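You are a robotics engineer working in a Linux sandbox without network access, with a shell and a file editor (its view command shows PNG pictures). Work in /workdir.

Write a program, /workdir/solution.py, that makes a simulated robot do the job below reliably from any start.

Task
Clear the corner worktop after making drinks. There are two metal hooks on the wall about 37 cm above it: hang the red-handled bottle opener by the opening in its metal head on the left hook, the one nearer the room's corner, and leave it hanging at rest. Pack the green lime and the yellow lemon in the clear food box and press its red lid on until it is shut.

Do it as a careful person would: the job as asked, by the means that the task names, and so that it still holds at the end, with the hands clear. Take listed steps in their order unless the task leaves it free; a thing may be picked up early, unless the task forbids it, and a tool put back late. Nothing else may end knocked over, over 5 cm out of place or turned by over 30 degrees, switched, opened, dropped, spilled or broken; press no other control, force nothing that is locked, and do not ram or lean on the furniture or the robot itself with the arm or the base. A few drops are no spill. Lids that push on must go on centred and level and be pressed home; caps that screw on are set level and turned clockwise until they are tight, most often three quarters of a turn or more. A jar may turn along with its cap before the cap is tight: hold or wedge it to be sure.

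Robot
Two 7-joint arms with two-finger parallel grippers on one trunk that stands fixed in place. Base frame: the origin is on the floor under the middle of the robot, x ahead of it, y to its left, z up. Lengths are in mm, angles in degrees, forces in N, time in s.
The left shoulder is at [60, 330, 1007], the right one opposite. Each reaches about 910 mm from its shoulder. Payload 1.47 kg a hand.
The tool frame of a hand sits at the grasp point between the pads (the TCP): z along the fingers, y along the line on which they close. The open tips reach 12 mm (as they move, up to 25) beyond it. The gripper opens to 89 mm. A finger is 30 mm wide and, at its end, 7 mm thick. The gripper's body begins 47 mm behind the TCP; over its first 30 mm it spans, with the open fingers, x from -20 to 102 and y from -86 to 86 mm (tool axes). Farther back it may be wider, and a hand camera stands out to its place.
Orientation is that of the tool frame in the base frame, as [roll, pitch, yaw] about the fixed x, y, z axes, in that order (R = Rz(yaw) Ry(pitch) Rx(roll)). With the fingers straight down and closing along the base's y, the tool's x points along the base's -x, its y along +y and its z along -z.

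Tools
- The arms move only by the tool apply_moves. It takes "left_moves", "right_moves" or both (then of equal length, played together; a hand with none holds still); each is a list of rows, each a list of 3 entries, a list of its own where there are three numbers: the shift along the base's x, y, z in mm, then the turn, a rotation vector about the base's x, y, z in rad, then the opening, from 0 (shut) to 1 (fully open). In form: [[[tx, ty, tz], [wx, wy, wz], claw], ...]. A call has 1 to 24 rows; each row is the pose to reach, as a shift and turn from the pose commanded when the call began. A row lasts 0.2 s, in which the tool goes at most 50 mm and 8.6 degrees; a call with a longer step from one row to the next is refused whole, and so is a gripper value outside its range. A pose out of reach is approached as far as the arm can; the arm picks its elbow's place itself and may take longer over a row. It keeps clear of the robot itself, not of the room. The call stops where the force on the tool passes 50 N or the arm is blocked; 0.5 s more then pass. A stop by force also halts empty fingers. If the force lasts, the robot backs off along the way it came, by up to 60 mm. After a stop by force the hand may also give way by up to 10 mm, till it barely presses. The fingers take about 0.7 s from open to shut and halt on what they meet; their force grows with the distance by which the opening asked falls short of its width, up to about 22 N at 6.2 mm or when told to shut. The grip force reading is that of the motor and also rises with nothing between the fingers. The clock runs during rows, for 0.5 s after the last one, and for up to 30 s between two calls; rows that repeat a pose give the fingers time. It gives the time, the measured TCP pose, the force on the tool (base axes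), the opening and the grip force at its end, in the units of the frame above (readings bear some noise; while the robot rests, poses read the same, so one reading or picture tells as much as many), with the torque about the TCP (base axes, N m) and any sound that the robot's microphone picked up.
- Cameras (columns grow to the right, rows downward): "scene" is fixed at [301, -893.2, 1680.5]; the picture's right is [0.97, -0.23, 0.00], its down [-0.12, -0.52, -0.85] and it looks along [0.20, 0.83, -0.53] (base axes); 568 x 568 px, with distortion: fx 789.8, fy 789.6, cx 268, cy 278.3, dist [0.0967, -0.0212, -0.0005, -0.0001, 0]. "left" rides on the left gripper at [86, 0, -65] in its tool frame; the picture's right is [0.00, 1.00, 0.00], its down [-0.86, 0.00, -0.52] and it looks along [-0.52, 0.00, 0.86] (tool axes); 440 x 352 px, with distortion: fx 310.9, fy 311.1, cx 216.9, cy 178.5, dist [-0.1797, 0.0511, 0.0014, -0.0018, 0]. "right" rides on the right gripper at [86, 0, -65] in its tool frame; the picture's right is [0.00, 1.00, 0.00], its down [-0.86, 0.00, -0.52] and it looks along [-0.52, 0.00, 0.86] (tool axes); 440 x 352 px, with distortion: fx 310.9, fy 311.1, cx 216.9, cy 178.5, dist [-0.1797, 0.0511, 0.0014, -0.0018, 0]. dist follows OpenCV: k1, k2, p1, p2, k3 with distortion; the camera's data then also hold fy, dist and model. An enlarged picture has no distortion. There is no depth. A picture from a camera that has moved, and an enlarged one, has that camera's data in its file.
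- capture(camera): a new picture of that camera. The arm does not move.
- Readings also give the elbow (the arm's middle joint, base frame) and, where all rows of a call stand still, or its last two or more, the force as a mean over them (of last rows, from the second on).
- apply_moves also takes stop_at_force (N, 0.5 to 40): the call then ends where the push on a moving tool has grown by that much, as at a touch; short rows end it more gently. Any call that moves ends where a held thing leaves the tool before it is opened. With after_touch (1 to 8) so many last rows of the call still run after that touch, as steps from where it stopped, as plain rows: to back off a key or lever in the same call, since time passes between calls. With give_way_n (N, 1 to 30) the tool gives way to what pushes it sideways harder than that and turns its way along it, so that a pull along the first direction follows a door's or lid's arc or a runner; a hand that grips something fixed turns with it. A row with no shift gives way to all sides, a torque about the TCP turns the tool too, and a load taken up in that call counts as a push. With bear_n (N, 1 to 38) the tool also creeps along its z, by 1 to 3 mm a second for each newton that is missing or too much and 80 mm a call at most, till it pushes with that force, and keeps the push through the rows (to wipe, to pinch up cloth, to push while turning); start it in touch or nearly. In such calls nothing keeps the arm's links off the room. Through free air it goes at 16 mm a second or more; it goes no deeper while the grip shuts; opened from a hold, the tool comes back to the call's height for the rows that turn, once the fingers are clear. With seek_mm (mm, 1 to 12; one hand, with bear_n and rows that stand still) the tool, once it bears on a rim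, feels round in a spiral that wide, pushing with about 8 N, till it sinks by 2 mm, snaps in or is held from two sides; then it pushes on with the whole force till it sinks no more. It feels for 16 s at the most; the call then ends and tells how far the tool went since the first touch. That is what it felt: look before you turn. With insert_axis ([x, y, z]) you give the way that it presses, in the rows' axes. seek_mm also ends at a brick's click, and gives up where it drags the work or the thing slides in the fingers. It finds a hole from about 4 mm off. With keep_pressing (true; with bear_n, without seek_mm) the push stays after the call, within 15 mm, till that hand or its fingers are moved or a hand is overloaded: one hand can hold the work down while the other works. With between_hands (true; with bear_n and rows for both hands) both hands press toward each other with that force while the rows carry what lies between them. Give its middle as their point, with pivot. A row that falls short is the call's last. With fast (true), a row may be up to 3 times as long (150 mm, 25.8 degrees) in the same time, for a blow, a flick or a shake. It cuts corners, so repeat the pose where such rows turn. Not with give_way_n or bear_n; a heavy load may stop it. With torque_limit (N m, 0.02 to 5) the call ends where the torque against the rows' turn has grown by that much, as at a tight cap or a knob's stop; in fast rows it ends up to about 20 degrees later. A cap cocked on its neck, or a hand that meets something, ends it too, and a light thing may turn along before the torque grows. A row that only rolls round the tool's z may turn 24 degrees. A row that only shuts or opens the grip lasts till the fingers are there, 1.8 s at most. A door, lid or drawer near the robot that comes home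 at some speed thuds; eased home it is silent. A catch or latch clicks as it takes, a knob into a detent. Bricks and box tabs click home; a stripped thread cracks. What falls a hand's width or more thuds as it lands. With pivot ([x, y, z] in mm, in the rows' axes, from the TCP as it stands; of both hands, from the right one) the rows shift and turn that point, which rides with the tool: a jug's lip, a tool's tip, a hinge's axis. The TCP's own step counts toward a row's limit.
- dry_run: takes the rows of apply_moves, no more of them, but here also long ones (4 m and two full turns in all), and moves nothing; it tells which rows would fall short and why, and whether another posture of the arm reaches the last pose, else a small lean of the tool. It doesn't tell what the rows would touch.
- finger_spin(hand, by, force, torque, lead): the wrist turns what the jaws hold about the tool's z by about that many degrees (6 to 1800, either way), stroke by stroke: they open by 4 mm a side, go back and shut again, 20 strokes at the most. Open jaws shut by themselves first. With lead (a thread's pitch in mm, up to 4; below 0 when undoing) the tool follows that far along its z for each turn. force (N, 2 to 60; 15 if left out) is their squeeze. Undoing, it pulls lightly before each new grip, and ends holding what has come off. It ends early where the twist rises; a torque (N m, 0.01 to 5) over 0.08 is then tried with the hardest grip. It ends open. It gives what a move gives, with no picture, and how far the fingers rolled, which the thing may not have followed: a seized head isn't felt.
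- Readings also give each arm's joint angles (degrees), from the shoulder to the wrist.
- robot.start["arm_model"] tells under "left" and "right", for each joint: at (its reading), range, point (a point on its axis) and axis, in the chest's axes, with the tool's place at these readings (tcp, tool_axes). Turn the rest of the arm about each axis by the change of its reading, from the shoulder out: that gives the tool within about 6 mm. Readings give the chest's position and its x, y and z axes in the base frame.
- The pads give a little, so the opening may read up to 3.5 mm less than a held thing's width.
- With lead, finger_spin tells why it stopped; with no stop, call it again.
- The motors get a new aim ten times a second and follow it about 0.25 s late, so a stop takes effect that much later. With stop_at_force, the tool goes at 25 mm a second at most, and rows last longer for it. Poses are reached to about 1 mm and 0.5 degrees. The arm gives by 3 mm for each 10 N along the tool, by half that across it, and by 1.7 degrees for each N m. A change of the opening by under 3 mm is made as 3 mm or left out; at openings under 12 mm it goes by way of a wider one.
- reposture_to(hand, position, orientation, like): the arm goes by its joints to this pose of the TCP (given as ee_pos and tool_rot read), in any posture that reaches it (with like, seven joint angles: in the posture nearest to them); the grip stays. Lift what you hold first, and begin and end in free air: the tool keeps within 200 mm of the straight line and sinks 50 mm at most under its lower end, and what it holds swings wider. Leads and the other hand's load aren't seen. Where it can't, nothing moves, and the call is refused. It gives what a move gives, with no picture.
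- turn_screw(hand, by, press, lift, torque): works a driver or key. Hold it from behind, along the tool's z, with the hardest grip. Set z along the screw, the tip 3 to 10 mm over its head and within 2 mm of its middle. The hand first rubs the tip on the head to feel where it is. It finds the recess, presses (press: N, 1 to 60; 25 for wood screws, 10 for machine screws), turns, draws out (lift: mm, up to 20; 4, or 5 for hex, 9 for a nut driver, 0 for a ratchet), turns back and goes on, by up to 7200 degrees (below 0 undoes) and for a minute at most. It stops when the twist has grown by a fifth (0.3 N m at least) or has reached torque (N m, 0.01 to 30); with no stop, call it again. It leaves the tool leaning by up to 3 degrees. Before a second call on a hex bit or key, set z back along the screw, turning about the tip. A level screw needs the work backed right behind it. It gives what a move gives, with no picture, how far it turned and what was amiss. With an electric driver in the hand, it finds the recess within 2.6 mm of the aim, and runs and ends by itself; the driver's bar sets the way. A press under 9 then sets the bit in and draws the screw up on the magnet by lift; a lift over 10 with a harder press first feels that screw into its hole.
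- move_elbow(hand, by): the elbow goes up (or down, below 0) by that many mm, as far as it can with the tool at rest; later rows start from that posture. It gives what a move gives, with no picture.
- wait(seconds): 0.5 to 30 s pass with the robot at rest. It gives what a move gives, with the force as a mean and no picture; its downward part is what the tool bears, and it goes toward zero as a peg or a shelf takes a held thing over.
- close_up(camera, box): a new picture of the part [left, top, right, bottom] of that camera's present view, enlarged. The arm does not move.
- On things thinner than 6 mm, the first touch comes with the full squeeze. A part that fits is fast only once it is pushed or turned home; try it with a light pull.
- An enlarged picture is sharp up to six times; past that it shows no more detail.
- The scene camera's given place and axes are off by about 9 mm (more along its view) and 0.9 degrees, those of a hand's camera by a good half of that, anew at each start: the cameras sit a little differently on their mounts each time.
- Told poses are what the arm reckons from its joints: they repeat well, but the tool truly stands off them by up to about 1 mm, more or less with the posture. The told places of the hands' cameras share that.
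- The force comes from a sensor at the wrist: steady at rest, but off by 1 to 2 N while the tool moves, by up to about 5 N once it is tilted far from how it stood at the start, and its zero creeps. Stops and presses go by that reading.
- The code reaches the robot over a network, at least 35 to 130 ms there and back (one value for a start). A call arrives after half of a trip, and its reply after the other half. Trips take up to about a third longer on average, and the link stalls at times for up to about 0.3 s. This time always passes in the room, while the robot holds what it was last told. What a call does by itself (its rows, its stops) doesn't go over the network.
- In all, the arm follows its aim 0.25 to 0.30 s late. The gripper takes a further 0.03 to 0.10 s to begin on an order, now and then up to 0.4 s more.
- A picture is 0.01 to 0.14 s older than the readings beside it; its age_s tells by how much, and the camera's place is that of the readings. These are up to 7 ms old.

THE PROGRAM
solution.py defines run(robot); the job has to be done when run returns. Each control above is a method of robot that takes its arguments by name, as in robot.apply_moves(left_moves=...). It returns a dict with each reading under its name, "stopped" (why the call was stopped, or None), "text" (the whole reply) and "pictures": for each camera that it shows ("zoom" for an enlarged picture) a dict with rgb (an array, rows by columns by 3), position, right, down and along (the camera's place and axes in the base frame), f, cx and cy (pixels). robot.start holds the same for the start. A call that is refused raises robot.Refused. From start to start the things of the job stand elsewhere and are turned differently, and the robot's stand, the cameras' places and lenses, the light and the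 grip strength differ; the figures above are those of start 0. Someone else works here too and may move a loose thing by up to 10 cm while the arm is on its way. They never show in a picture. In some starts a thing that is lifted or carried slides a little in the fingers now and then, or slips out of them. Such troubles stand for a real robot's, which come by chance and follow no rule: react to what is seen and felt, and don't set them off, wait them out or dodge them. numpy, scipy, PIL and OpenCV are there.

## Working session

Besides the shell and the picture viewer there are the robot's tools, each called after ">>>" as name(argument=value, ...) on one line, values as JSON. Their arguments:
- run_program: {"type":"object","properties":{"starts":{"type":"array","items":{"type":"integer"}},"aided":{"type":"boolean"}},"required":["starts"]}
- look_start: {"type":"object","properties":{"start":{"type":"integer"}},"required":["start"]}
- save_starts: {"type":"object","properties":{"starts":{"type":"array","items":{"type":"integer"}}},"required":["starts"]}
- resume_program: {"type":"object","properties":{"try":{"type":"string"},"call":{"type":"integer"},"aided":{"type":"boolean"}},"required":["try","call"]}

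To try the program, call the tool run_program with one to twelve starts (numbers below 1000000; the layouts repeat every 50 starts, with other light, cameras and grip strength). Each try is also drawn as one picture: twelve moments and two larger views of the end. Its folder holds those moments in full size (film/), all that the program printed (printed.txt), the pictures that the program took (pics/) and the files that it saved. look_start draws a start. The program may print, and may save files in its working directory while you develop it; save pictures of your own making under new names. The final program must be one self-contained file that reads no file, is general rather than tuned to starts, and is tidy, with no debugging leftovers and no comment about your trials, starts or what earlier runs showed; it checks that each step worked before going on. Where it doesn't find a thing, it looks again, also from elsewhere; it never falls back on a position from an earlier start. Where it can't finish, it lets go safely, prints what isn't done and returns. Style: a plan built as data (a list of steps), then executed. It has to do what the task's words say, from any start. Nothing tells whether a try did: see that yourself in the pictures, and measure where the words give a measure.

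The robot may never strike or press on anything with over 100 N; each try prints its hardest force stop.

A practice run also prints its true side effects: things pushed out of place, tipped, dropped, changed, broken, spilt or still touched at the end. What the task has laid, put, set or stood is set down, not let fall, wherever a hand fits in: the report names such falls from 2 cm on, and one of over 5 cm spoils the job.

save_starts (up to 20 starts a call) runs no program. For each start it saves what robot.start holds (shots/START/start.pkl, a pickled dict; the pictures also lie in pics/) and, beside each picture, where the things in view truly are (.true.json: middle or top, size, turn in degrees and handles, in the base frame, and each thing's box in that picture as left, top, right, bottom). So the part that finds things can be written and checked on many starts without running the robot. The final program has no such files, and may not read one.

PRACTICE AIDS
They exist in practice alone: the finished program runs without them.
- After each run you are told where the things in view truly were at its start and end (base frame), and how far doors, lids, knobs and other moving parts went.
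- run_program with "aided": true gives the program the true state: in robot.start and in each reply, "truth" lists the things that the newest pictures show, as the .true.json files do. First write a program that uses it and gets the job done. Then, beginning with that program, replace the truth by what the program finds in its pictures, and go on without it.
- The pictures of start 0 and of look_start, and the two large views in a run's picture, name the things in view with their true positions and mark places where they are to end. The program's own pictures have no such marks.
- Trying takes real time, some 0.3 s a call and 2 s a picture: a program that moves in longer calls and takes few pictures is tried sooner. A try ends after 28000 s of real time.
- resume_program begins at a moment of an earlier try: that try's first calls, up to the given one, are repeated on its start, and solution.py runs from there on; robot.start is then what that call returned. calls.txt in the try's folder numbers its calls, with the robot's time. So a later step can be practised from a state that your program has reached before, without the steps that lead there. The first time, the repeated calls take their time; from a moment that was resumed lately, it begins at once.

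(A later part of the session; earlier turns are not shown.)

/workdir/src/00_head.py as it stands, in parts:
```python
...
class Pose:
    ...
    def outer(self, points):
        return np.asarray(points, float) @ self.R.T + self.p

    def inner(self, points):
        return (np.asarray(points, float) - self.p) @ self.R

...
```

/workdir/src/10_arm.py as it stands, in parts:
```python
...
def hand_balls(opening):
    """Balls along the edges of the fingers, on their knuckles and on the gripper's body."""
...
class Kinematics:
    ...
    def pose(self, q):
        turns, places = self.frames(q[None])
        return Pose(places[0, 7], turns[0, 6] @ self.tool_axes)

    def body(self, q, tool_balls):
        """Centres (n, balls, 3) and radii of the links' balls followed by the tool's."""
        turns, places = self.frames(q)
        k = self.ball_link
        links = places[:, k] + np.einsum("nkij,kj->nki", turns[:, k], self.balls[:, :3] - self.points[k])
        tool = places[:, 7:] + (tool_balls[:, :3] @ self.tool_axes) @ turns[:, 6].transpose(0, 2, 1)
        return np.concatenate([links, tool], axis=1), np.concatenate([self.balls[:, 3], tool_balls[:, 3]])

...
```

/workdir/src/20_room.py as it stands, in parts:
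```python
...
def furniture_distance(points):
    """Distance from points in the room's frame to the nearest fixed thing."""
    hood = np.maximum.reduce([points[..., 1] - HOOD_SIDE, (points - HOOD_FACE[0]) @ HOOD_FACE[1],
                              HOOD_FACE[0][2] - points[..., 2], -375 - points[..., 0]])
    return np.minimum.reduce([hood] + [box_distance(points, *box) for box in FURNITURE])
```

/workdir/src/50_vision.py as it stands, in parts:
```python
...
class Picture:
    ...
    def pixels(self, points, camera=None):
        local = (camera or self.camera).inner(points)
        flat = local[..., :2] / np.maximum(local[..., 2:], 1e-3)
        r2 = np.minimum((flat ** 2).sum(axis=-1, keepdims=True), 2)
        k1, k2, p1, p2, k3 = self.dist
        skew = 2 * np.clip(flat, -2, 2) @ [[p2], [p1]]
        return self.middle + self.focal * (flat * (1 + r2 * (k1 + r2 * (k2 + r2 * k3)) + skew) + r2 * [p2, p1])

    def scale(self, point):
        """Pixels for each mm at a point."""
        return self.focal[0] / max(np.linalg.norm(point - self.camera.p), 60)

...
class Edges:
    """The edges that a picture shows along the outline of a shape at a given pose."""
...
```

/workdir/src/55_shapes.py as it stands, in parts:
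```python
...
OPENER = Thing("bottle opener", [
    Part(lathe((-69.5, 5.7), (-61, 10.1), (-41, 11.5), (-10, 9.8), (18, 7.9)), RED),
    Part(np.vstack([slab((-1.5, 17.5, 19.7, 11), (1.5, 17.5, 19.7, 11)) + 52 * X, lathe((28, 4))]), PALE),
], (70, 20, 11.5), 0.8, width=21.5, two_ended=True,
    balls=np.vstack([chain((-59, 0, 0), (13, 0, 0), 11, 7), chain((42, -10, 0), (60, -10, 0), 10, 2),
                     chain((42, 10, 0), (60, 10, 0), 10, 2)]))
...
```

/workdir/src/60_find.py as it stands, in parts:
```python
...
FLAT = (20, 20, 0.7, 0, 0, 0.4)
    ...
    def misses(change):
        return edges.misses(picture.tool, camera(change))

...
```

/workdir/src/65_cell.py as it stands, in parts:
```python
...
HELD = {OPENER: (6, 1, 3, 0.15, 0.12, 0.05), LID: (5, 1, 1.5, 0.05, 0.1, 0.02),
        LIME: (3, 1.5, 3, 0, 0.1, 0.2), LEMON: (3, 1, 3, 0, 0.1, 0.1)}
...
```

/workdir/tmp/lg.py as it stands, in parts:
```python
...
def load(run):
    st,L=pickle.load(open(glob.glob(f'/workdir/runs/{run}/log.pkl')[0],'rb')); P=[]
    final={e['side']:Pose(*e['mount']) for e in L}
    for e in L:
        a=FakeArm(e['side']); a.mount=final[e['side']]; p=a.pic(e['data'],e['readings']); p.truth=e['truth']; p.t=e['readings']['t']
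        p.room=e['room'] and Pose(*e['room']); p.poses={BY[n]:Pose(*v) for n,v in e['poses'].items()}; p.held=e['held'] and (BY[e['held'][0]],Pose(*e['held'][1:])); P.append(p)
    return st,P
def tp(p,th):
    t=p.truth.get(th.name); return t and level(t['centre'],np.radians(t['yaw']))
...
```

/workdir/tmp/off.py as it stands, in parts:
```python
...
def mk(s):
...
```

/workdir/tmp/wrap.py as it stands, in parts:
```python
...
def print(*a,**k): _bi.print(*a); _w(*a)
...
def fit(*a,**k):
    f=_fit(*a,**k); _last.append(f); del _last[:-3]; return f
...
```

```bash
cd /workdir; grep -n "def take" -A42 old/src_b/70_handle.py | head -70; for s in 0 1 7 13; do echo == $s; grep -A14 "STEP put the lid" runs/026_start$s/printed.txt | cut -c1-150; done
```

```text
89:def take(cell, thing, grasp):
90-    """Grip and lift a thing. Tells whether that was done; it is not if the thing has been moved."""
91-    arm = grasp.arm
92-    crowd = crowding(cell, thing, grasp.hold, grasp.opening)
93-    arm.grip(grasp.opening)
94-    way_out = arm.move([(0, approach(cell.poses[thing] @ grasp.hold))])[:1]
95-    try:
96-        for within in (15, 8):
97-            if not stays(cell, arm, thing, within) or crowding(cell, thing, grasp.hold, grasp.opening) > crowd + 2:
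98-                return False
99-            above, near, tool, _ = approach(cell.poses[thing] @ grasp.hold)
100-            way_out = [near, above]
101-            if arm.feel(near, 5, 10) > 2:
102-                raise Setback(f"something is in the way above the {thing.name}")
103-        overshoot = OVERSHOOT * (thing is LID)
104-        if arm.feel(tool.backed(-overshoot), 1.5 if thing is LID else 4) > overshoot + 4:
105-            raise Setback(f"the fingers do not get round the {thing.name}")
106-        arm.grip(0)
107-        if not 0.75 < arm.width / thing.width < 1.27:
108-            arm.grip(grasp.opening)
109-            raise Setback(f"the fingers did not catch the {thing.name}")
110-        arm.held, arm.in_hand = thing, arm.pose.inverse() @ cell.poses.pop(thing)
111-        way_out = [arm.pose.shifted(LIFT * Z)]
112-    finally:
113-        arm.retreat(way_out)
114-    cell.look(arm)
115-    return True
116-
117-
118-def release(cell, arm, spare):
119-    """Open the hand by that much and back away from the thing."""
120-    cell.poses[arm.held], arm.held = arm.pose @ arm.in_hand, None
121-    arm.grip(min(arm.width + spare, FULL_OPENING))
122-    arm.retreat(approach(arm.pose)[1::-1])
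123-
124-
125-def setting_ways(cell, thing, in_hand):
126-    """Ways to set a thing down on a free place of the worktop that is easy to reach."""
127-    ways = []
128-    for x, y in product(range(-420, -150, 45), range(-640, -130, 45)):
129-        place = cell.room.outer([x, y, thing.half[2]])
130-        free = cell.clearances(np.append(place, thing.half[0])[None], [thing])[1]
131-        if free > 25:
== 0
 481.5 STEP put the lid on (real 379s)
 481.5   grasp lid ('left', [0.02, -0.0, -1.0], 34) 0.1s
 501.6       crept [0.  0.1 0.4]
 501.6       crept [0.5 0.1 0. ]
 501.6     #38 lid seen 0.98/0.95 [ 509.9 -130.4  814.2] moved 1 err [ 0.9 -0.4  1.2] 0°
 506.4     #39 lid seen 0.97/0.90 [ 509.9 -130.3  813.5] moved 1 err [ 0.9 -0.3  0.5] -0°
 513.3    feel left 5.9 [-0.7 -0.3  5.8] [ 519.6 -173.1  843.6] [-0.4  0.2  0.5]
 518.5     #40 in hand 0.99 [-12.1 -42.4  30.1] [179.8   0.1   0.5] w 12.0 err [ 1.  -0.6 -0.6] 0°
 524.1     #41 in hand 0.98 [-12.1 -42.5  30. ] [179.5  -0.1   0.7] w 12.0 err [ 1.1 -0.3 -0.2] 0°
 524.1     #41 food box seen 1.00/0.71 [528.2  38.7 829.8] moved 2 err [ 0.2  0.7 -0.2] -0°
 524.1     #41 lemon seen 0.71/0.91 [549.4  52.  831.8] moved 7 err [ 1.4 -1.  -1.2] 10°
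 527.3       crept [-0.2  0.3  0.3]
 527.3     #42 in hand 0.77 [-12.1 -42.5  29.9] [179.3  -0.1   0.5] w 12.0 err [ 0.7  0.2 -0.3] 0°
 527.3     #42 food box seen 0.90/0.44 [528.   38.7 829.9] moved 0 err [ 0.   0.7 -0.1] -0°
 534.0    feel left 14.7 [ 0.   0.2 14.7] [561.3   9.3 899.2] [-0.1  0.2  0. ]
== 1
 400.8 STEP put the lid on (real 332s)
 400.8   grasp lid ('right', [0.05, 0.03, -1.0], 34) 0.3s
 414.9       crept [-0.1  0.4 -0.1]
 414.9     #32 lid seen 0.95/0.94 [ 509.2 -130.4  814.1] moved 2 err [ 0.2 -0.4  1.1] -0°
 419.6       crept [ 0.1 -0.1  0.4]
 419.6     #33 lid seen 0.98/0.92 [ 509.4 -130.   813.6] moved 1 err [ 0.4 -0.   0.6] -0°
 426.5    feel left 5.6 [-0.1  0.4  5.5] [ 519.7 -172.2  843.3] [-0.3  0.4  0.5]
 431.8     #34 in hand 0.82 [-11.5 -42.4  30. ] [-180.    -0.2   -0.3] w 11.9 err [ 0.6 -0.6 -0.8] -1°
 437.3     #35 in hand 0.89 [-11.5 -42.5  30.2] [-180.    -0.2   -0.3] w 11.9 err [-0.   0.1 -0.4] 0°
 437.3     #35 food box seen 0.93/0.69 [451.1  49.8 829.8] moved 3 err [ 0.1  1.8 -0.2] 0°
 437.3     #35 lime seen 0.77/1.00 [415.7  56.4 827.3] moved 1 err [-0.3  0.4  0.3] -8°
 437.3     #35 lemon seen 0.84/1.00 [476.4  43.6 831.6] moved 2 err [ 1.4  3.6 -0.4] -7°
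 440.4       crept [-0.1  0.5 -0.1]
 440.4     #36 in hand 0.91 [-11.5 -42.5  29.8] [179.5   0.2   0.3] w 11.9 err [ 0.8 -0.2 -0.2] 0°
 440.4     #36 food box seen 1.00/0.46 [451.5  49.1 829.9] moved 1 err [ 0.5  1.1 -0.1] 0°
== 7
 498.0 STEP put the lid on (real 389s)
 498.0   grasp lid ('right', [0.04, -0.01, -1.0], 34) 0.1s
 519.1       crept [ 0.2  0.6 -0.4]
 519.1     #43 food box seen 0.88/0.48 [476.    4.4 830. ] moved 3 err [ 2.  -1.6  0. ] -0°
 519.1     #43 lid seen 0.96/0.95 [ 560.2 -130.8  814.8] moved 1 err [ 1.2 -0.8  1.8] -0°
 524.0       crept [-0.1  0.2  0.4]
 524.0     #44 lid seen 0.97/0.91 [ 559.9 -130.8  813.8] moved 1 err [ 0.9 -0.8  0.8] -0°
 530.8    feel left 5.3 [-0.7 -0.1  5.3] [ 569.6 -173.5  843.2] [ 0.1 -0.1  0.7]
 535.9       crept [-0.1 -0.1 -0.3]
 535.9     #45 in hand 0.97 [-11.1 -42.2  30.2] [179.5   0.    0. ] w 12.0 err [ 0.8 -0.7 -0.6] -0°
 543.4       crept [ 0.2 -0.4  0. ]
 543.4     #46 in hand 0.99 [-11.2 -42.5  30.6] [180.   -0.    0.2] w 12.0 err [ 0.5  0.2 -1.5] 0°
 543.4     #46 food box seen 1.00/0.71 [473.3   6.5 829.9] moved 3 err [-0.7  0.5 -0.1] -0°
 543.4     #46 lime seen 0.72/1.00 [478.1 -40.  826.7] moved 4 err [ 1.1 -1.   0.7] 16°
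 543.4     #46 lemon seen 0.81/0.93 [477.9  25.2 828.1] moved 6 err [-2.1 -2.8 -5.9] 1°
== 13
 424.5 STEP put the lid on (real 349s)
 424.5   grasp lid ('left', [0.04, -0.03, -1.0], 34) 0.2s
 436.8       crept [-0.4 -0.2  0.9]
 436.8     #37 lid seen 0.85/0.95 [408.6 -31.3 814.9] moved 4 err [-0.4 -1.3  1.9] -0°
 441.5     #38 lid seen 0.97/0.90 [408.1 -31.7 813.9] moved 1 err [-0.9 -1.7  0.9] -0°
 448.1    feel left 5.6 [-0.2 -0.7  5.6] [418.1 -75.  843.6] [-0.1 -0.7 -0.4]
 453.4       crept [-0.1  0.1 -0.4]
 453.4     #39 in hand 0.94 [-11.6 -42.1  30.5] [-179.7    0.    -0.7] w 12.0 err [-0.6 -2.1 -0.6] -0°
 457.6    ! apply_moves stopped in row 7 (left hand): the held thing left the tool; the commanded pose is now the measured one None
Setback: the lid slipped out of the hand.
 472.6       crept [-0.4 -0.9 -0.2]
 472.6     #41 food box NOT SEEN 0.54/0.73 [522.9 235.1 830.3] moved 1 err [-1.1  0.1  0.3] 0°
 472.6     #41 lime seen 0.92/0.26 [558.5 249.2 827. ] moved 0 err [ 0.5 -1.8 -0. ] -8°
 472.6     #41 lid NOT SEEN 0.46/0.91 [466.7 178.1 812.4]  err [ 32.7 -16.9 -36.6] 2°
 491.9     #42 food box NOT SEEN 0.44/0.70 [516.  233.3 830.3] moved 7 err [-8.  -1.7  0.3] 1°
```

```bash
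cd /workdir; grep "mount" runs/030_start*/dev.txt; head -5 runs/030_start13/calls.txt | cut -c1-250; grep -n " 22[0-9]\.[0-9]" runs/030_start13/calls.txt | cut -c1-200 | head; ls runs/030_start13/pics | head -5
```

```text
runs/030_start1/dev.txt:   mount 0.94 [2.7 0.6 3.1]
runs/030_start1/dev.txt:   mount 1.00 [-4.5 -4.3 -2.3]
runs/030_start13/dev.txt:   mount 0.90 [-0.6 -0.3 1. ]
runs/030_start13/dev.txt:   mount 1.00 [-10.7 -8. 8.1]
runs/030_start5/dev.txt:   mount 0.91 [4.4 -2.7 -7.5]
runs/030_start5/dev.txt:   mount 1.00 [-0.1 1.3 0.7]
runs/030_start7/dev.txt:   mount 0.97 [6.1 0.4 -3.7]
runs/030_start7/dev.txt:   mount 1.00 [1.2 -2. -0.3]
1 1.4 s apply_moves
2 3.6 s apply_moves
3 5.5 s apply_moves
4 8.1 s apply_moves
5 9.2 s wait
141:141 220.9 s apply_moves
142:142 223.3 s apply_moves
143:143 224.5 s apply_moves
144:144 226.3 s apply_moves
145:145 227.8 s apply_moves
146:146 229.4 s apply_moves
000_left.json
000_left.png
000_right.json
000_right.png
000_scene.json
```

```bash
cd /workdir; grep -n " 14[3-9]\.[0-9]" runs/030_start5/calls.txt; cat > solution.py <<'EOF'
import numpy as np
def run(robot):
    s=robot.start
    for k in ('left_joint angles','left_elbow','left_ee_pos','left_tool_rot','left_force','stopped'): print(k,s.get(k))
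    robot.capture(camera='scene')
EOF
```

```text
108:108 143.1 s apply_moves
109:109 144.8 s apply_moves
110:110 147.0 s apply_moves
111:111 148.1 s apply_moves
112:112 149.8 s reposture_to
```

>>> resume_program(try="030_start13", call=142)

```text
start 13: the program ran to its end; ended at 223 s after 1 calls; force stops 0; side effects: opener is still touched; picture: runs/031_start13/film.png
truly, at the start (base frame, mm): bottle opener middle [691.0, 384.0, 812.0], turned 83.0 degrees; left corner hook top [753.0, 258.0, 1172.0], turned -90.0 degrees; lime middle [385.0, 468.0, 823.0], turned -93.0 degrees; food box middle [526.0, 240.0, 830.0], turned 29.0 degrees; lemon middle [698.0, 112.0, 828.0], turned 2.0 degrees; lid middle [409.0, -30.0, 813.0], turned 0.0 degrees
truly, at the end (base frame, mm): bottle opener middle [725.0, 254.0, 1123.0], turned -23.0 degrees; left corner hook top [753.0, 258.0, 1172.0], turned -90.0 degrees; lime middle [385.0, 468.0, 823.0], turned -93.0 degrees; food box middle [529.0, 240.0, 830.0], turned 29.0 degrees; lemon middle [698.0, 112.0, 828.0], turned 2.0 degrees
left_joint angles [-69.6, 15.3, 72.8, 114.3, 115.5, 31.7, -133.3]
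left_elbow [139.1, 398.9, 1286.1]
left_ee_pos [703.4, 266.9, 1112.4]
left_tool_rot [132.0, -82.6, 14.5]
left_force [0.0, -0.3, -1.9]
stopped stopped in row 6 (left hand): the arm was blocked (forearm on something outside); the commanded pose is now the measured one
```

>>> resume_program(try="030_start5", call=110)

```text
start 5: the program ran to its end; ended at 147 s after 1 calls; force stops 0; side effects: opener is still touched; picture: runs/032_start5/film.png
truly, at the start (base frame, mm): bottle opener middle [858.0, 261.0, 812.0], turned -89.0 degrees; left corner hook top [903.0, 108.0, 1172.0], turned -90.0 degrees; lime middle [496.0, 211.0, 823.0], turned -2.0 degrees; food box middle [715.0, 3.0, 830.0], turned 78.0 degrees; lemon middle [844.0, -234.0, 828.0], turned -180.0 degrees; light switch middle [505.0, 390.0, 1236.0], turned to 6.0 degrees (shut -6.0, open 6.0)
truly, at the end (base frame, mm): bottle opener middle [857.0, 251.0, 872.0], turned -90.0 degrees; left corner hook top [903.0, 108.0, 1172.0], turned -90.0 degrees; lime middle [496.0, 211.0, 823.0], turned -2.0 degrees; food box middle [715.0, 3.0, 830.0], turned 78.0 degrees; lemon middle [844.0, -234.0, 828.0], turned -180.0 degrees
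truly, parts that move: light switch turns from -6 (shut) to 6 (open) degrees: 6 at the start, 6 to 6 on the way, 6 at the end
left_joint angles [17.8, 70.2, -45.8, 34.3, 44.9, 65.3, -97.1]
left_elbow [346.2, 278.1, 1072.0]
left_ee_pos [849.6, 270.8, 890.8]
left_tool_rot [-160.4, 0.1, -90.4]
left_force [0.0, -0.8, 1.1]
stopped stopped in row 9 (left hand): the arm was blocked (forearm on something outside); the commanded pose is now the measured one
```

```bash
cd /workdir/tmp; cat > t.py <<'EOF'
from off import *
for s,q,run in ((13,[-69.6, 15.3, 72.8, 114.3, 115.5, 31.7, -133.3],'031_start13'),(5,[17.8, 70.2, -45.8, 34.3, 44.9, 65.3, -97.1],'032_start5')):
    c=mk(s); a=c.arms['left']; q=np.radians(q); cen,r=a.kin.body(q[None],hand_balls(22)); loc=c.room.inner(cen[0]); d=furniture_distance(loc)-r
    print(s,c.room.p,a.kin.pose(q).p)
    for k in range(4,len(a.kin.balls)): print('  ',a.kin.ball_link[k],loc[k].round(),r[k],'%.0f'%d[k])
ims=[]
for run in ('031_start13','032_start5'):
    f=sorted(glob.glob(f'/workdir/runs/{run}/pics/*scene.png'))[-1]; im=cv2.imread(f); ims.append((255*(im/255.)**0.7).astype('uint8'))
cv2.imwrite('m1.png',np.hstack(ims))
EOF
python t.py
```

```text
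13 [777. 552. 800.] [ 703.4  267.4 1112.4]
   1 [-650. -247.  207.] 48.0 187
   1 [-643. -230.  275.] 48.0 174
   1 [-664. -209.  318.] 50.0 152
   1 [-702. -182.  361.] 50.0 134
   2 [-687. -170.  414.] 52.0 115
   2 [-663. -161.  450.] 52.0 102
   2 [-638. -153.  486.] 52.0 93
   3 [-634.  -76.  466.] 45.0 23
   3 [-594.  -76.  471.] 45.0 23
   3 [-554.  -77.  476.] 45.0 24
   3 [-514.  -77.  481.] 45.0 14
   3 [-505. -121.  492.] 46.0 55
   3 [-498. -157.  496.] 46.0 91
   3 [-463. -163.  478.] 46.0 97
   3 [-428. -169.  459.] 46.0 103
   4 [-410. -197.  417.] 38.0 139
   4 [-386. -224.  375.] 38.0 166
   4 [-355. -228.  360.] 41.0 169
   4 [-329. -230.  349.] 41.0 176
   5 [-302. -193.  391.] 46.0 138
   5 [-295. -168.  363.] 46.0 119
   5 [-287. -143.  335.] 46.0 97
   5 [-254. -165.  331.] 43.0 122
   5 [-225. -184.  328.] 43.0 141
   5 [-196. -203.  325.] 43.0 118
5 [927. 402. 800.] [849.9 271.6 891. ]
   1 [-889. -140.  207.] 48.0 162
   1 [-826. -161.  231.] 48.0 183
   1 [-778. -148.  246.] 50.0 143
   1 [-724. -118.  261.] 50.0 85
   2 [-670. -128.  273.] 52.0 70
   2 [-626. -126.  273.] 52.0 66
   2 [-581. -124.  272.] 52.0 64
   3 [-582.  -65.  326.] 45.0 12
   3 [-547.  -78.  341.] 45.0 25
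   3 [-512.  -91.  356.] 45.0 32
   3 [-476. -103.  370.] 45.0 39
   3 [-465. -139.  343.] 46.0 80
   3 [-455. -163.  318.] 46.0 112
   3 [-415. -159.  315.] 46.0 110
   3 [-375. -155.  311.] 46.0 108
   4 [-340. -116.  306.] 38.0 78
   4 [-299.  -78.  301.] 38.0 40
   4 [-264.  -76.  298.] 41.0 35
   4 [-236.  -77.  295.] 41.0 36
   5 [-231. -139.  298.] 46.0 93
   5 [-198. -135.  316.] 46.0 89
   5 [-164. -130.  333.] 46.0 82
   5 [-150. -130.  296.] 43.0 87
   5 [-138. -130.  263.] 43.0 87
   5 [-127. -130.  230.] 43.0 79
```

View /workdir/tmp/m1.png

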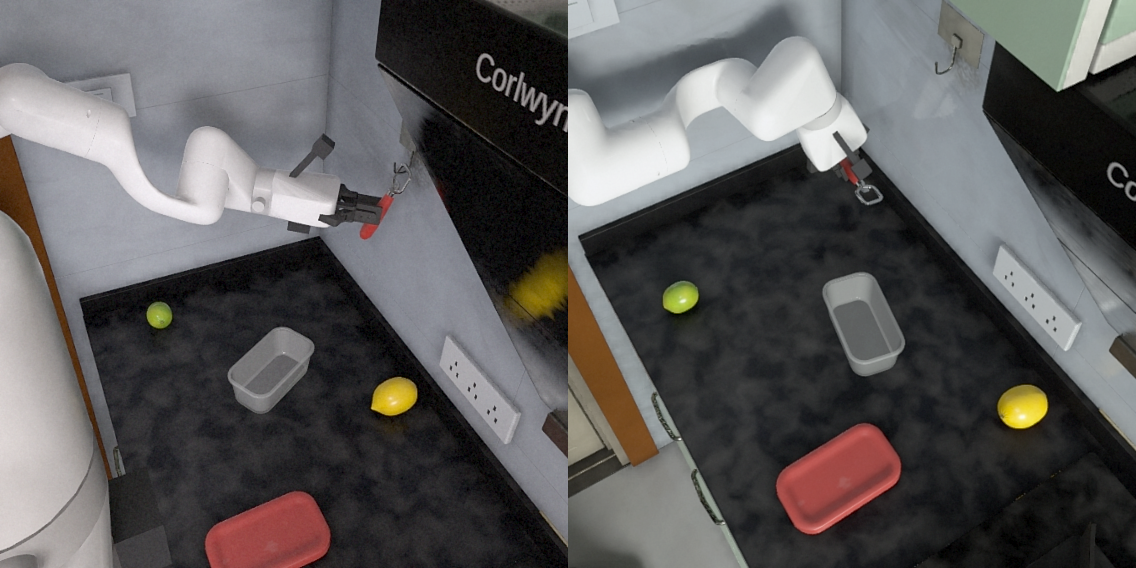

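```bash
cd /workdir; cat tmp/exp.py | head -40; echo ....; cat tmp/x1.py | head -60; for r in 027_start0 028_start7 029_start7; do echo == $r; cut -c1-160 runs/$r/printed.txt | head -40; done
```

```text
def setup(robot):
    """Experiment set-up from the true state."""
    c=Cell(robot); c.room=true_room(robot); T={t['name']:t for t in robot.start['truth']}
    for th in THINGS:
        if th.name in T: c.poses[th]=level(T[th.name]['centre'],np.radians(T[th.name]['yaw']))
    c.poses.setdefault(LID,c.room@Pose(np.array([-368,-582,13.])))
    return c
def park(c,side):
    a=c.arms[side]; a.move([(0,[Pose(np.array([x,(1 if side=='left' else -1)*y,1300.]),axes(-Z,-X))]) for x,y in ((250,350),(200,280))]); a.rest=a.q
def peek(c,a,th):
    c.call('capture',camera=a.side); t=_TRUE.get(th.name); return t and (t['centre'],t['yaw'],t['tilt'])
LAYOUTS={0: ({'food box': [533.0, 42.0, 830.0], 'lime': [480.0, 230.0, 823.0], 'lemon': [798.0, -46.0, 828.0], 'bottle opener': [489.0, 364.0, 812.0]}, [877.0, 452.0, 800.0], 0.0), 1: ({'food box': [450.0, 50.0, 830.0], 'lime': [555.0, 146.0, 823.0], 'lemon': [647.0, -40.0, 828.0], 'bottle opener': [685.0, 155.0, 812.0]}, [877.0, 452.0, 800.0], 0.0), 2: ({'food box': [621.0, 164.0, 830.0], 'lime': [650.0, 301.0, 823.0], 'lemon': [596.0, 3.0, 828.0], 'bottle opener': [522.0, 317.0, 812.0]}, [827.0, 502.0, 800.0], 0.0), 3: ({'food box': [406.0, 116.0, 830.0], 'lime': [472.0, 384.0, 823.0], 'lemon': [741.0, 96.0, 828.0], 'bottle opener': [762.0, 400.0, 812.0]}, [877.0, 502.0, 800.0], 0.0), 4: ({'food box': [398.0, 134.0, 830.0], 'lime': [430.0, 280.0, 823.0], 'lemon': [685.0, 87.0, 828.0], 'bottle opener': [522.0, 378.0, 812.0]}, [827.0, 502.0, 800.0], 0.0), 5: ({'food box': [715.0, 3.0, 830.0], 'lime': [496.0, 211.0, 823.0], 'lemon': [844.0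, -234.0, 828.0], 'bottle opener': [858.0, 261.0, 812.0]}, [927.0, 402.0, 800.0], 0.0), 6: ({'food box': [506.0, 79.0, 830.0], 'lime': [392.0, 352.0, 823.0], 'lemon': [733.0, 150.0, 828.0], 'bottle opener': [481.0, 247.0, 812.0]}, [877.0, 502.0, 800.0], 0.0), 7: ({'food box': [485.0, 17.0, 830.0], 'lime': [657.0, 216.0, 823.0], 'lemon': [765.0, -81.0, 828.0], 'bottle opener': [848.0, 226.0, 812.0]}, [927.0, 452.0, 800.0], 0.0), 8: ({'food box': [532.0, 89.0, 830.0], 'lime': [555.0, 218.0, 823.0], 'lemon': [779.0, 111.0, 828.0], 'bottle opener': [679.0, 184.0, 812.0]}, [877.0, 502.0, 800.0], 0.0), 9: ({'food box': [513.0, 46.0, 830.0], 'lime': [530.0, 230.0, 823.0], 'lemon': [856.0, 93.0, 828.0], 'bottle opener': [661.0, 279.0, 812.0]}, [927.0, 452.0, 800.0], 0.0), 10: ({'food box': [536.0, 30.0, 830.0], 'lime': [421.0, 209.0, 823.0], 'lemon': [797.0, -114.0, 828.0], 'bottle opener': [665.0, 299.0, 812.0]}, [877.0, 452.0, 800.0], 0.0), 11: ({'food box': [453.0, 65.0, 830.0], 'lime': [380.0, 194.0, 823.0], 'lemon': [807.0, 6.0, 828.0], 'bottle opener': [717.0, 211.0, 812.0]}, [877.0, 452.0, 800.0], 0.0), 12: ({'food box': [474.0, 82.0, 830.0], 'lime': [534.0, 198.0, 823.0], 'lemon': [693.0, -54.0, 828.0], 'bottle opener': [718.0, 244.0, 812.0]}, [877.0, 452.0, 800.0], 0.0), 13: ({'food box': [526.0, 240.0, 830.0], 'lime': [385.0, 468.0, 823.0], 'lemon': [698.0, 112.0, 828.0], 'bottle opener': [691.0, 384.0, 812.0]}, [777.0, 552.0, 800.0], 0.0), 14: ({'food box': [447.0, 65.0, 830.0], 'lime': [387.0, 262.0, 823.0], 'lemon': [593.0, -32.0, 828.0], 'bottle opener': [732.0, -4.0, 812.0]}, [827.0, 452.0, 800.0], 0.0), 15: ({'food box': [506.0, 24.0, 830.0], 'lime': [606.0, 169.0, 823.0], 'lemon': [660.0, -66.0, 828.0], 'bottle opener': [775.0, 362.0, 812.0]}, [877.0, 452.0, 800.0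], 0.0), 16: ({'food box': [305.0, 206.0, 830.0], 'lime': [390.0, 268.0, 823.0], 'lemon': [682.0, 236.0, 828.0], 'bottle opener': [489.0, 502.0, 812.0]}, [777.0, 552.0, 800.0], 0.0), 17: ({'food box': [416.0, 55.0, 830.0], 'lime': [440.0, 198.0, 823.0], 'lemon': [734.0, 39.0, 828.0], 'bottle opener': [699.0, 345.0, 812.0]}, [877.0, 452.0, 800.0], 0.0), 18: ({'food box': [386.0, 63.0, 830.0], 'lime': [370.0, 373.0, 823.0], 'lemon': [671.0, 39.0, 828.0], 'bottle opener': [518.0, 436.0, 812.0]}, [827.0, 502.0, 800.0], 0.0), 19: ({'food box': [458.0, 76.0, 830.0], 'lime': [507.0, 339.0, 823.0], 'lemon': [722.0, -68.0, 828.0], 'bottle opener': [696.0, 143.0, 812.0]}, [877.0, 452.0, 800.0], 0.0), 20: ({'food box': [454.0, 86.0, 830.0], 'lime': [527.0, 352.0, 823.0], 'lemon': [786.0, 153.0, 828.0], 'bottle opener': [709.0, 70.0, 812.0]}, [877.0, 452.0, 800.0], 0.0), 21: ({'food box': [412.0, 81.0, 830.0], 'lime': [425.0, 232.0, 823.0], 'lemon': [710.0, 0.0, 828.0], 'bottle opener': [594.0, 225.0, 812.0]}, [877.0, 452.0, 800.0], 0.0), 22: ({'food box': [526.0, 91.0, 830.0], 'lime': [611.0, 346.0, 823.0], 'lemon': [853.0, 3.0, 828.0], 'bottle opener': [729.0, 146.0, 812.0]}, [927.0, 452.0, 800.0], 0.0), 23: ({'food box': [623.0, 121.0, 830.0], 'lime': [480.0, 271.0, 823.0], 'lemon': [709.0, -105.0, 828.0], 'bottle opener': [727.0, 55.0, 812.0]}, [927.0, 452.0, 800.0], 0.0), 24: ({'food box': [395.0, 42.0, 830.0], 'lime': [394.0, 257.0, 823.0], 'lemon': [710.0, 0.0, 828.0], 'bottle opener': [571.0, 186.0, 812.0]}, [877.0, 452.0, 800.0], 0.0), 25: ({'food box': [504.0, 50.0, 830.0], 'lime': [514.0, 266.0, 823.0], 'lemon': [815.0, -137.0, 828.0], 'bottle opener': [774.0, 115.0, 812.0]}, [927.0, 452.0, 800.0], 0.0), 26: ({'food box': [372.0, 106.0, 830.0], 'lime': [499.0, 319.0, 823.0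], 'lemon': [759.0, -159.0, 828.0], 'bottle opener': [618.0, 158.0, 812.0]}, [827.0, 502.0, 800.0], 0.0), 27: ({'food box': [571.0, 106.0, 830.0], 'lime': [416.0, 381.0, 823.0], 'lemon': [739.0, -100.0, 828.0], 'bottle opener': [726.0, 339.0, 812.0]}, [877.0, 502.0, 800.0], 0.0), 28: ({'food box': [528.0, 48.0, 830.0], 'lime': [486.0, 254.0, 823.0], 'lemon': [674.0, 4.0, 828.0], 'bottle opener': [641.0, 247.0, 812.0]}, [877.0, 452.0, 800.0], 0.0), 29: ({'food box': [433.0, 126.0, 830.0], 'lime': [378.0, 348.0, 823.0], 'lemon': [634.0, -95.0, 828.0], 'bottle opener': [780.0, 119.0, 812.0]}, [827.0, 502.0, 800.0], 0.0), 30: ({'food box': [341.0, 153.0, 830.0], 'lime': [270.0, 417.0, 823.0], 'lemon': [533.0, 145.0, 828.0], 'bottle opener': [538.0, 502.0, 812.0]}, [777.0, 552.0, 800.0], 0.0), 31: ({'food box': [455.0, 85.0, 830.0], 'lime': [562.0, 331.0, 823.0], 'lemon': [738.0, 69.0, 828.0], 'bottle opener': [746.0, 328.0, 812.0]}, [877.0, 452.0, 800.0], 0.0), 32: ({'food box': [510.0, 214.0, 830.0], 'lime': [324.0, 109.0, 823.0], 'lemon': [660.0, 50.0, 828.0], 'bottle opener': [489.0, 372.0, 812.0]}, [827.0, 502.0, 800.0], 0.0), 33: ({'food box': [556.0, 83.0, 830.0], 'lime': [564.0, 361.0, 823.0], 'lemon': [814.0, 92.0, 828.0], 'bottle opener': [780.0, 359.0, 812.0]}, [877.0, 452.0, 800.0], 0.0), 34: ({'food box': [555.0, 153.0, 830.0], 'lime': [389.0, 308.0, 823.0], 'lemon': [639.0, -68.0, 828.0], 'bottle opener': [768.0, 361.0, 812.0]}, [877.0, 452.0, 800.0], 0.0), 35: ({'food box': [410.0, 69.0, 830.0], 'lime': [552.0, 315.0, 823.0], 'lemon': [621.0, 121.0, 828.0], 'bottle opener': [750.0, 196.0, 812.0]}, [877.0, 452.0, 800.0], 0.0), 36: ({'food box': [626.0, -16.0, 830.0], 'lime': [328.0, 284.0, 823.0], 'lemon': [667.0, -242.0, 828.0], 'bottle opener': [623.0, 318.0,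 812.0]}, [827.0, 452.0, 800.0], 0.0), 37: ({'food box': [513.0, 202.0, 830.0], 'lime': [558.0, 355.0, 823.0], 'lemon': [710.0, 50.0, 828.0], 'bottle opener': [708.0, 241.0, 812.0]}, [877.0, 502.0, 800.0], 0.0), 38: ({'food box': [588.0, 83.0, 830.0], 'lime': [453.0, 370.0, 823.0], 'lemon': [691.0, -85.0, 828.0], 'bottle opener': [739.0, 166.0, 812.0]}, [927.0, 452.0, 800.0], 0.0), 39: ({'food box': [602.0, -144.0, 830.0], 'lime': [873.0, -235.0, 823.0], 'lemon': [642.0, -397.0, 828.0], 'bottle opener': [818.0, -122.0, 812.0]}, [1081.4, -300.1, 800.0], -0.7854), 40: ({'food box': [514.0, 195.0, 830.0], 'lime': [416.0, 432.0, 823.0], 'lemon': [710.0, 50.0, 828.0], 'bottle opener': [792.0, 262.0, 812.0]}, [877.0, 502.0, 800.0], 0.0), 41: ({'food box': [488.0, 11.0, 830.0], 'lime': [471.0, 211.0, 823.0], 'lemon': [669.0, 81.0, 828.0], 'bottle opener': [735.0, 163.0, 812.0]}, [877.0, 452.0, 800.0], 0.0), 42: ({'food box': [565.0, 115.0, 830.0], 'lime': [476.0, 242.0, 823.0], 'lemon': [710.0, -147.0, 828.0], 'bottle opener': [750.0, 215.0, 812.0]}, [877.0, 502.0, 800.0], 0.0), 43: ({'food box': [558.0, 285.0, 830.0], 'lime': [425.0, 462.0, 823.0], 'lemon': [689.0, 1.0, 828.0], 'bottle opener': [837.0, 377.0, 812.0]}, [927.0, 502.0, 800.0], 0.0), 44: ({'food box': [439.0, 76.0, 830.0], 'lime': [391.0, 331.0, 823.0], 'lemon': [656.0, -185.0, 828.0], 'bottle opener': [631.0, 219.0, 812.0]}, [827.0, 452.0, 800.0], 0.0), 45: ({'food box': [492.0, 63.0, 830.0], 'lime': [583.0, 180.0, 823.0], 'lemon': [712.0, -95.0, 828.0], 'bottle opener': [746.0, 347.0, 812.0]}, [827.0, 452.0, 800.0], 0.0), 46: ({'food box': [563.0, 52.0, 830.0], 'lime': [496.0, 200.0, 823.0], 'lemon': [709.0, -31.0, 828.0], 'bottle opener': [766.0, 224.0, 812.0]}, [877.0, 452.0, 800.0], 0.0), 47: ({'food box': [658.0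, 117.0, 830.0], 'lime': [570.0, 387.0, 823.0], 'lemon': [624.0, -44.0, 828.0], 'bottle opener': [713.0, 330.0, 812.0]}, [827.0, 502.0, 800.0], 0.0), 48: ({'food box': [461.0, -19.0, 830.0], 'lime': [451.0, 229.0, 823.0], 'lemon': [813.0, 3.0, 828.0], 'bottle opener': [661.0, 371.0, 812.0]}, [877.0, 452.0, 800.0], 0.0), 49: ({'food box': [655.0, 21.0, 830.0], 'lime': [460.0, 149.0, 823.0], 'lemon': [642.0, 152.0, 828.0], 'bottle opener': [692.0, 270.0, 812.0]}, [877.0, 452.0, 800.0], 0.0)}
def true_room(robot):
    T={t['name']:t for t in robot.start['truth']}
    k=min(LAYOUTS,key=lambda k:np.median([np.linalg.norm(np.subtract(v,T[n]['centre'])) for n,v in LAYOUTS[k][0].items() if n in T]))
    return level(*LAYOUTS[k][1:])
....
def _run(robot):
    c=setup(robot); park(c,'right'); a=c.arms['left']
    for ang,tip in ((90,17),(90,45),(60,17),(45,17),(45,22),(37,22),(30,22),(45,35)):
        a.grip(30); B=c.poses[BOX]
        tools=[B@Pose(np.array([0,0,tip-30+23.]),about(2,np.radians(ang-90+k))@FINGERS_DOWN) for k in (0,180)]
        up,tool=a.move([(0,[t.backed(100),t]) for t in tools]); a.glide(tool,10,5); out=[]
        for o in np.arange(42,84,3.1):
            a.grip(o); f=float(a.read('gripper_force')); out.append('%.0f:%.1f/%.0f'%(o,a.width,f))
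            if o-a.width>3: break
        w=a.width; pred=next((o for o in np.arange(30,89,.5) if (tub_distance(B.inner(moved(tool,hand_balls(o))[:,:3]))-hand_balls(o)[:,3]).min()<0),99)
        a.grip(30); a.glide(up); t=peek(c,a,BOX); _w(ang,tip,'model',pred,' '.join(out[-5:]),t); c.poses[BOX]=level(t[0],np.radians(t[1]))
== 027_start0
END real 177s
== 028_start7
every row is in reach
None | t: 292.6
left_ee_pos: [200.8, 280.1, 1300.0]
left_tool_rot: [-179.9, 0.1, 179.9]
left_force: [-0.2, 0.1, -0.1]
left_ft_torque: [-0.03, -0.02, -0.01]
left_width: 51.3
left_gripper_force: 0.0
left_joint angles: [13.5, -38.6, 1.7, 89.0, 1.6, 129.5, -164.2]
left_elbow: [-78.1, 362.1, 1268.9]
right_ee_pos: [766.5, -81.8, 889.4]
right_tool_rot: [-179.7, 12.0, 170.0]
right_force: [0.5, 0.0, 0.4]
right_ft_torque: [-0.01, 0.07, 0.0]
right_width: 80.0
right_gripper_force: 0.0
right_joint angles: [28.3, 60.7, -18.4, 41.6, 10.5, 68.9, -152.4]
right_elbow: [314.0, -212.1, 1106.9]
right joints allow a turn about the tool's z of: [340.0, -30.0]
chest position: [-0.0, -0.0, 1006.9]
chest axes: [[1.0, 0.0, 0.0], [0.0, 1.0, 0.0], [0.0, 0.0, 1.0]]
== 029_start7
None | ['t: 290.5', 'right_ee_pos: [751.9, -80.2, 940.9]', 'right_tool_rot: [-179.9, 9.1, 171.1]', 'right_force: [0.2, 0.3, 0.3]', 'right_ft_torque: [-0.04, 0.0
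```

```bash
cd /workdir/tmp; python lg.py 030_start13 "18,21,22,129,133,134" 3 1 0.7 True
```

```text
(no output)
```

View /workdir/tmp/m1.png

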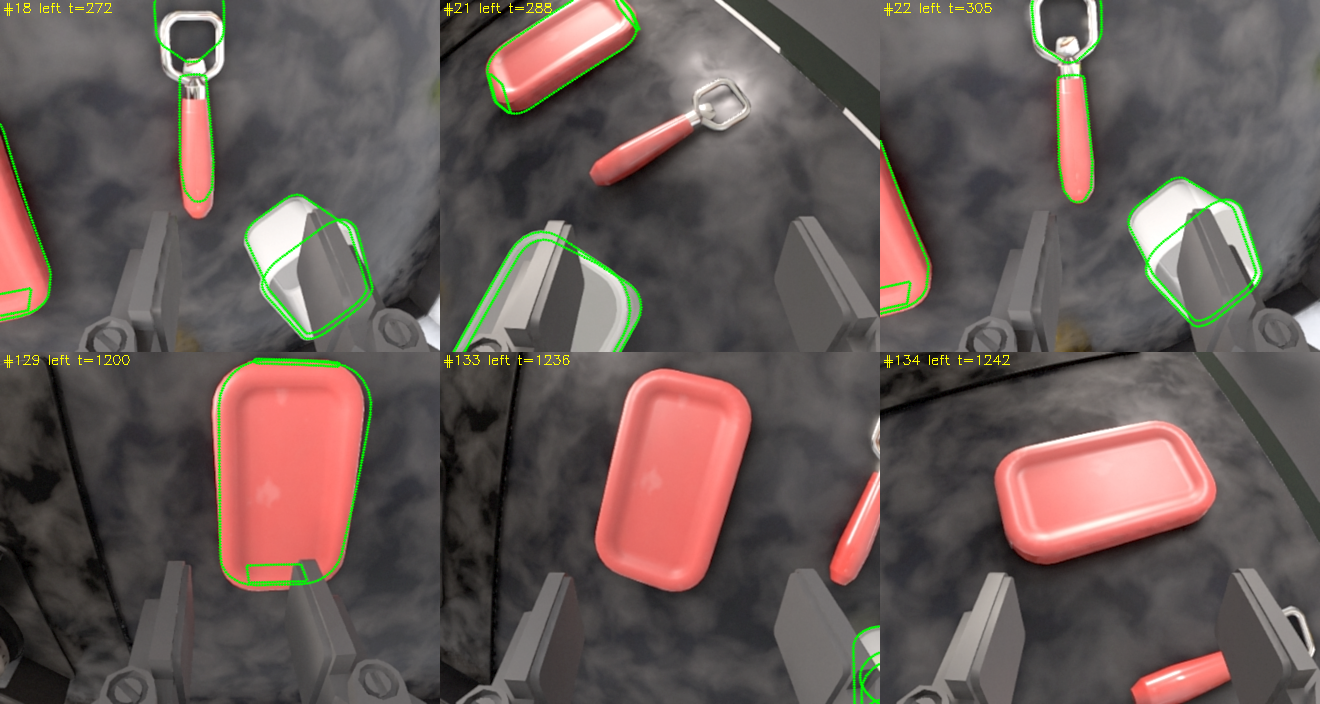

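```bash
cd /workdir/tmp; cat > t.py <<'EOF'
from lg import *
ims=[]
for run,ids in (('030_start13',[7,22,21]),('030_start7',[9,14]),('030_start5',[15])):
    st,P=load(run)
    for i in ids:
        p=P[i]; g=tp(p,OPENER) if not p.held else p.tool@p.held[1]
        f=fit([p],OPENER.parts,g,FLAT if not p.held else HELD[OPENER],8,.8)
        e=Edges(p,OPENER.parts,f.pose,2); m=e.misses(f.pose)
        sc=3; im=cv2.resize(np.uint8(255*(p.rgb/255)**.7),None,fx=sc,fy=sc,interpolation=cv2.INTER_CUBIC)[:,:,::-1].copy()
        uv=p.pixels(f.pose.outer(e.points))
        for (u,v),w,mm in zip(uv,e.weights,m):
            s=w/(1+(mm/(1+.8*p.scale(g.p)))**4); cv2.circle(im,(int(sc*u+1),int(sc*v+1)),2,(0,255,0) if s>.5 else (255,0,0) if w>.5 else (0,0,255),-1)
        c=np.int32(sc*uv.mean(0)); im=cv2.copyMakeBorder(im,400,400,400,400,0)[c[1]+400-330:c[1]+400+330,c[0]+400-210:c[0]+400+210]
        cv2.putText(im,'%.2f'%f.support,(3,15),0,.6,(0,255,255)); ims.append(im)
cv2.imwrite('m1.png',np.vstack([np.hstack(ims[:3]),np.hstack(ims[3:])]))
EOF
python t.py
```

```text
(no output)
```

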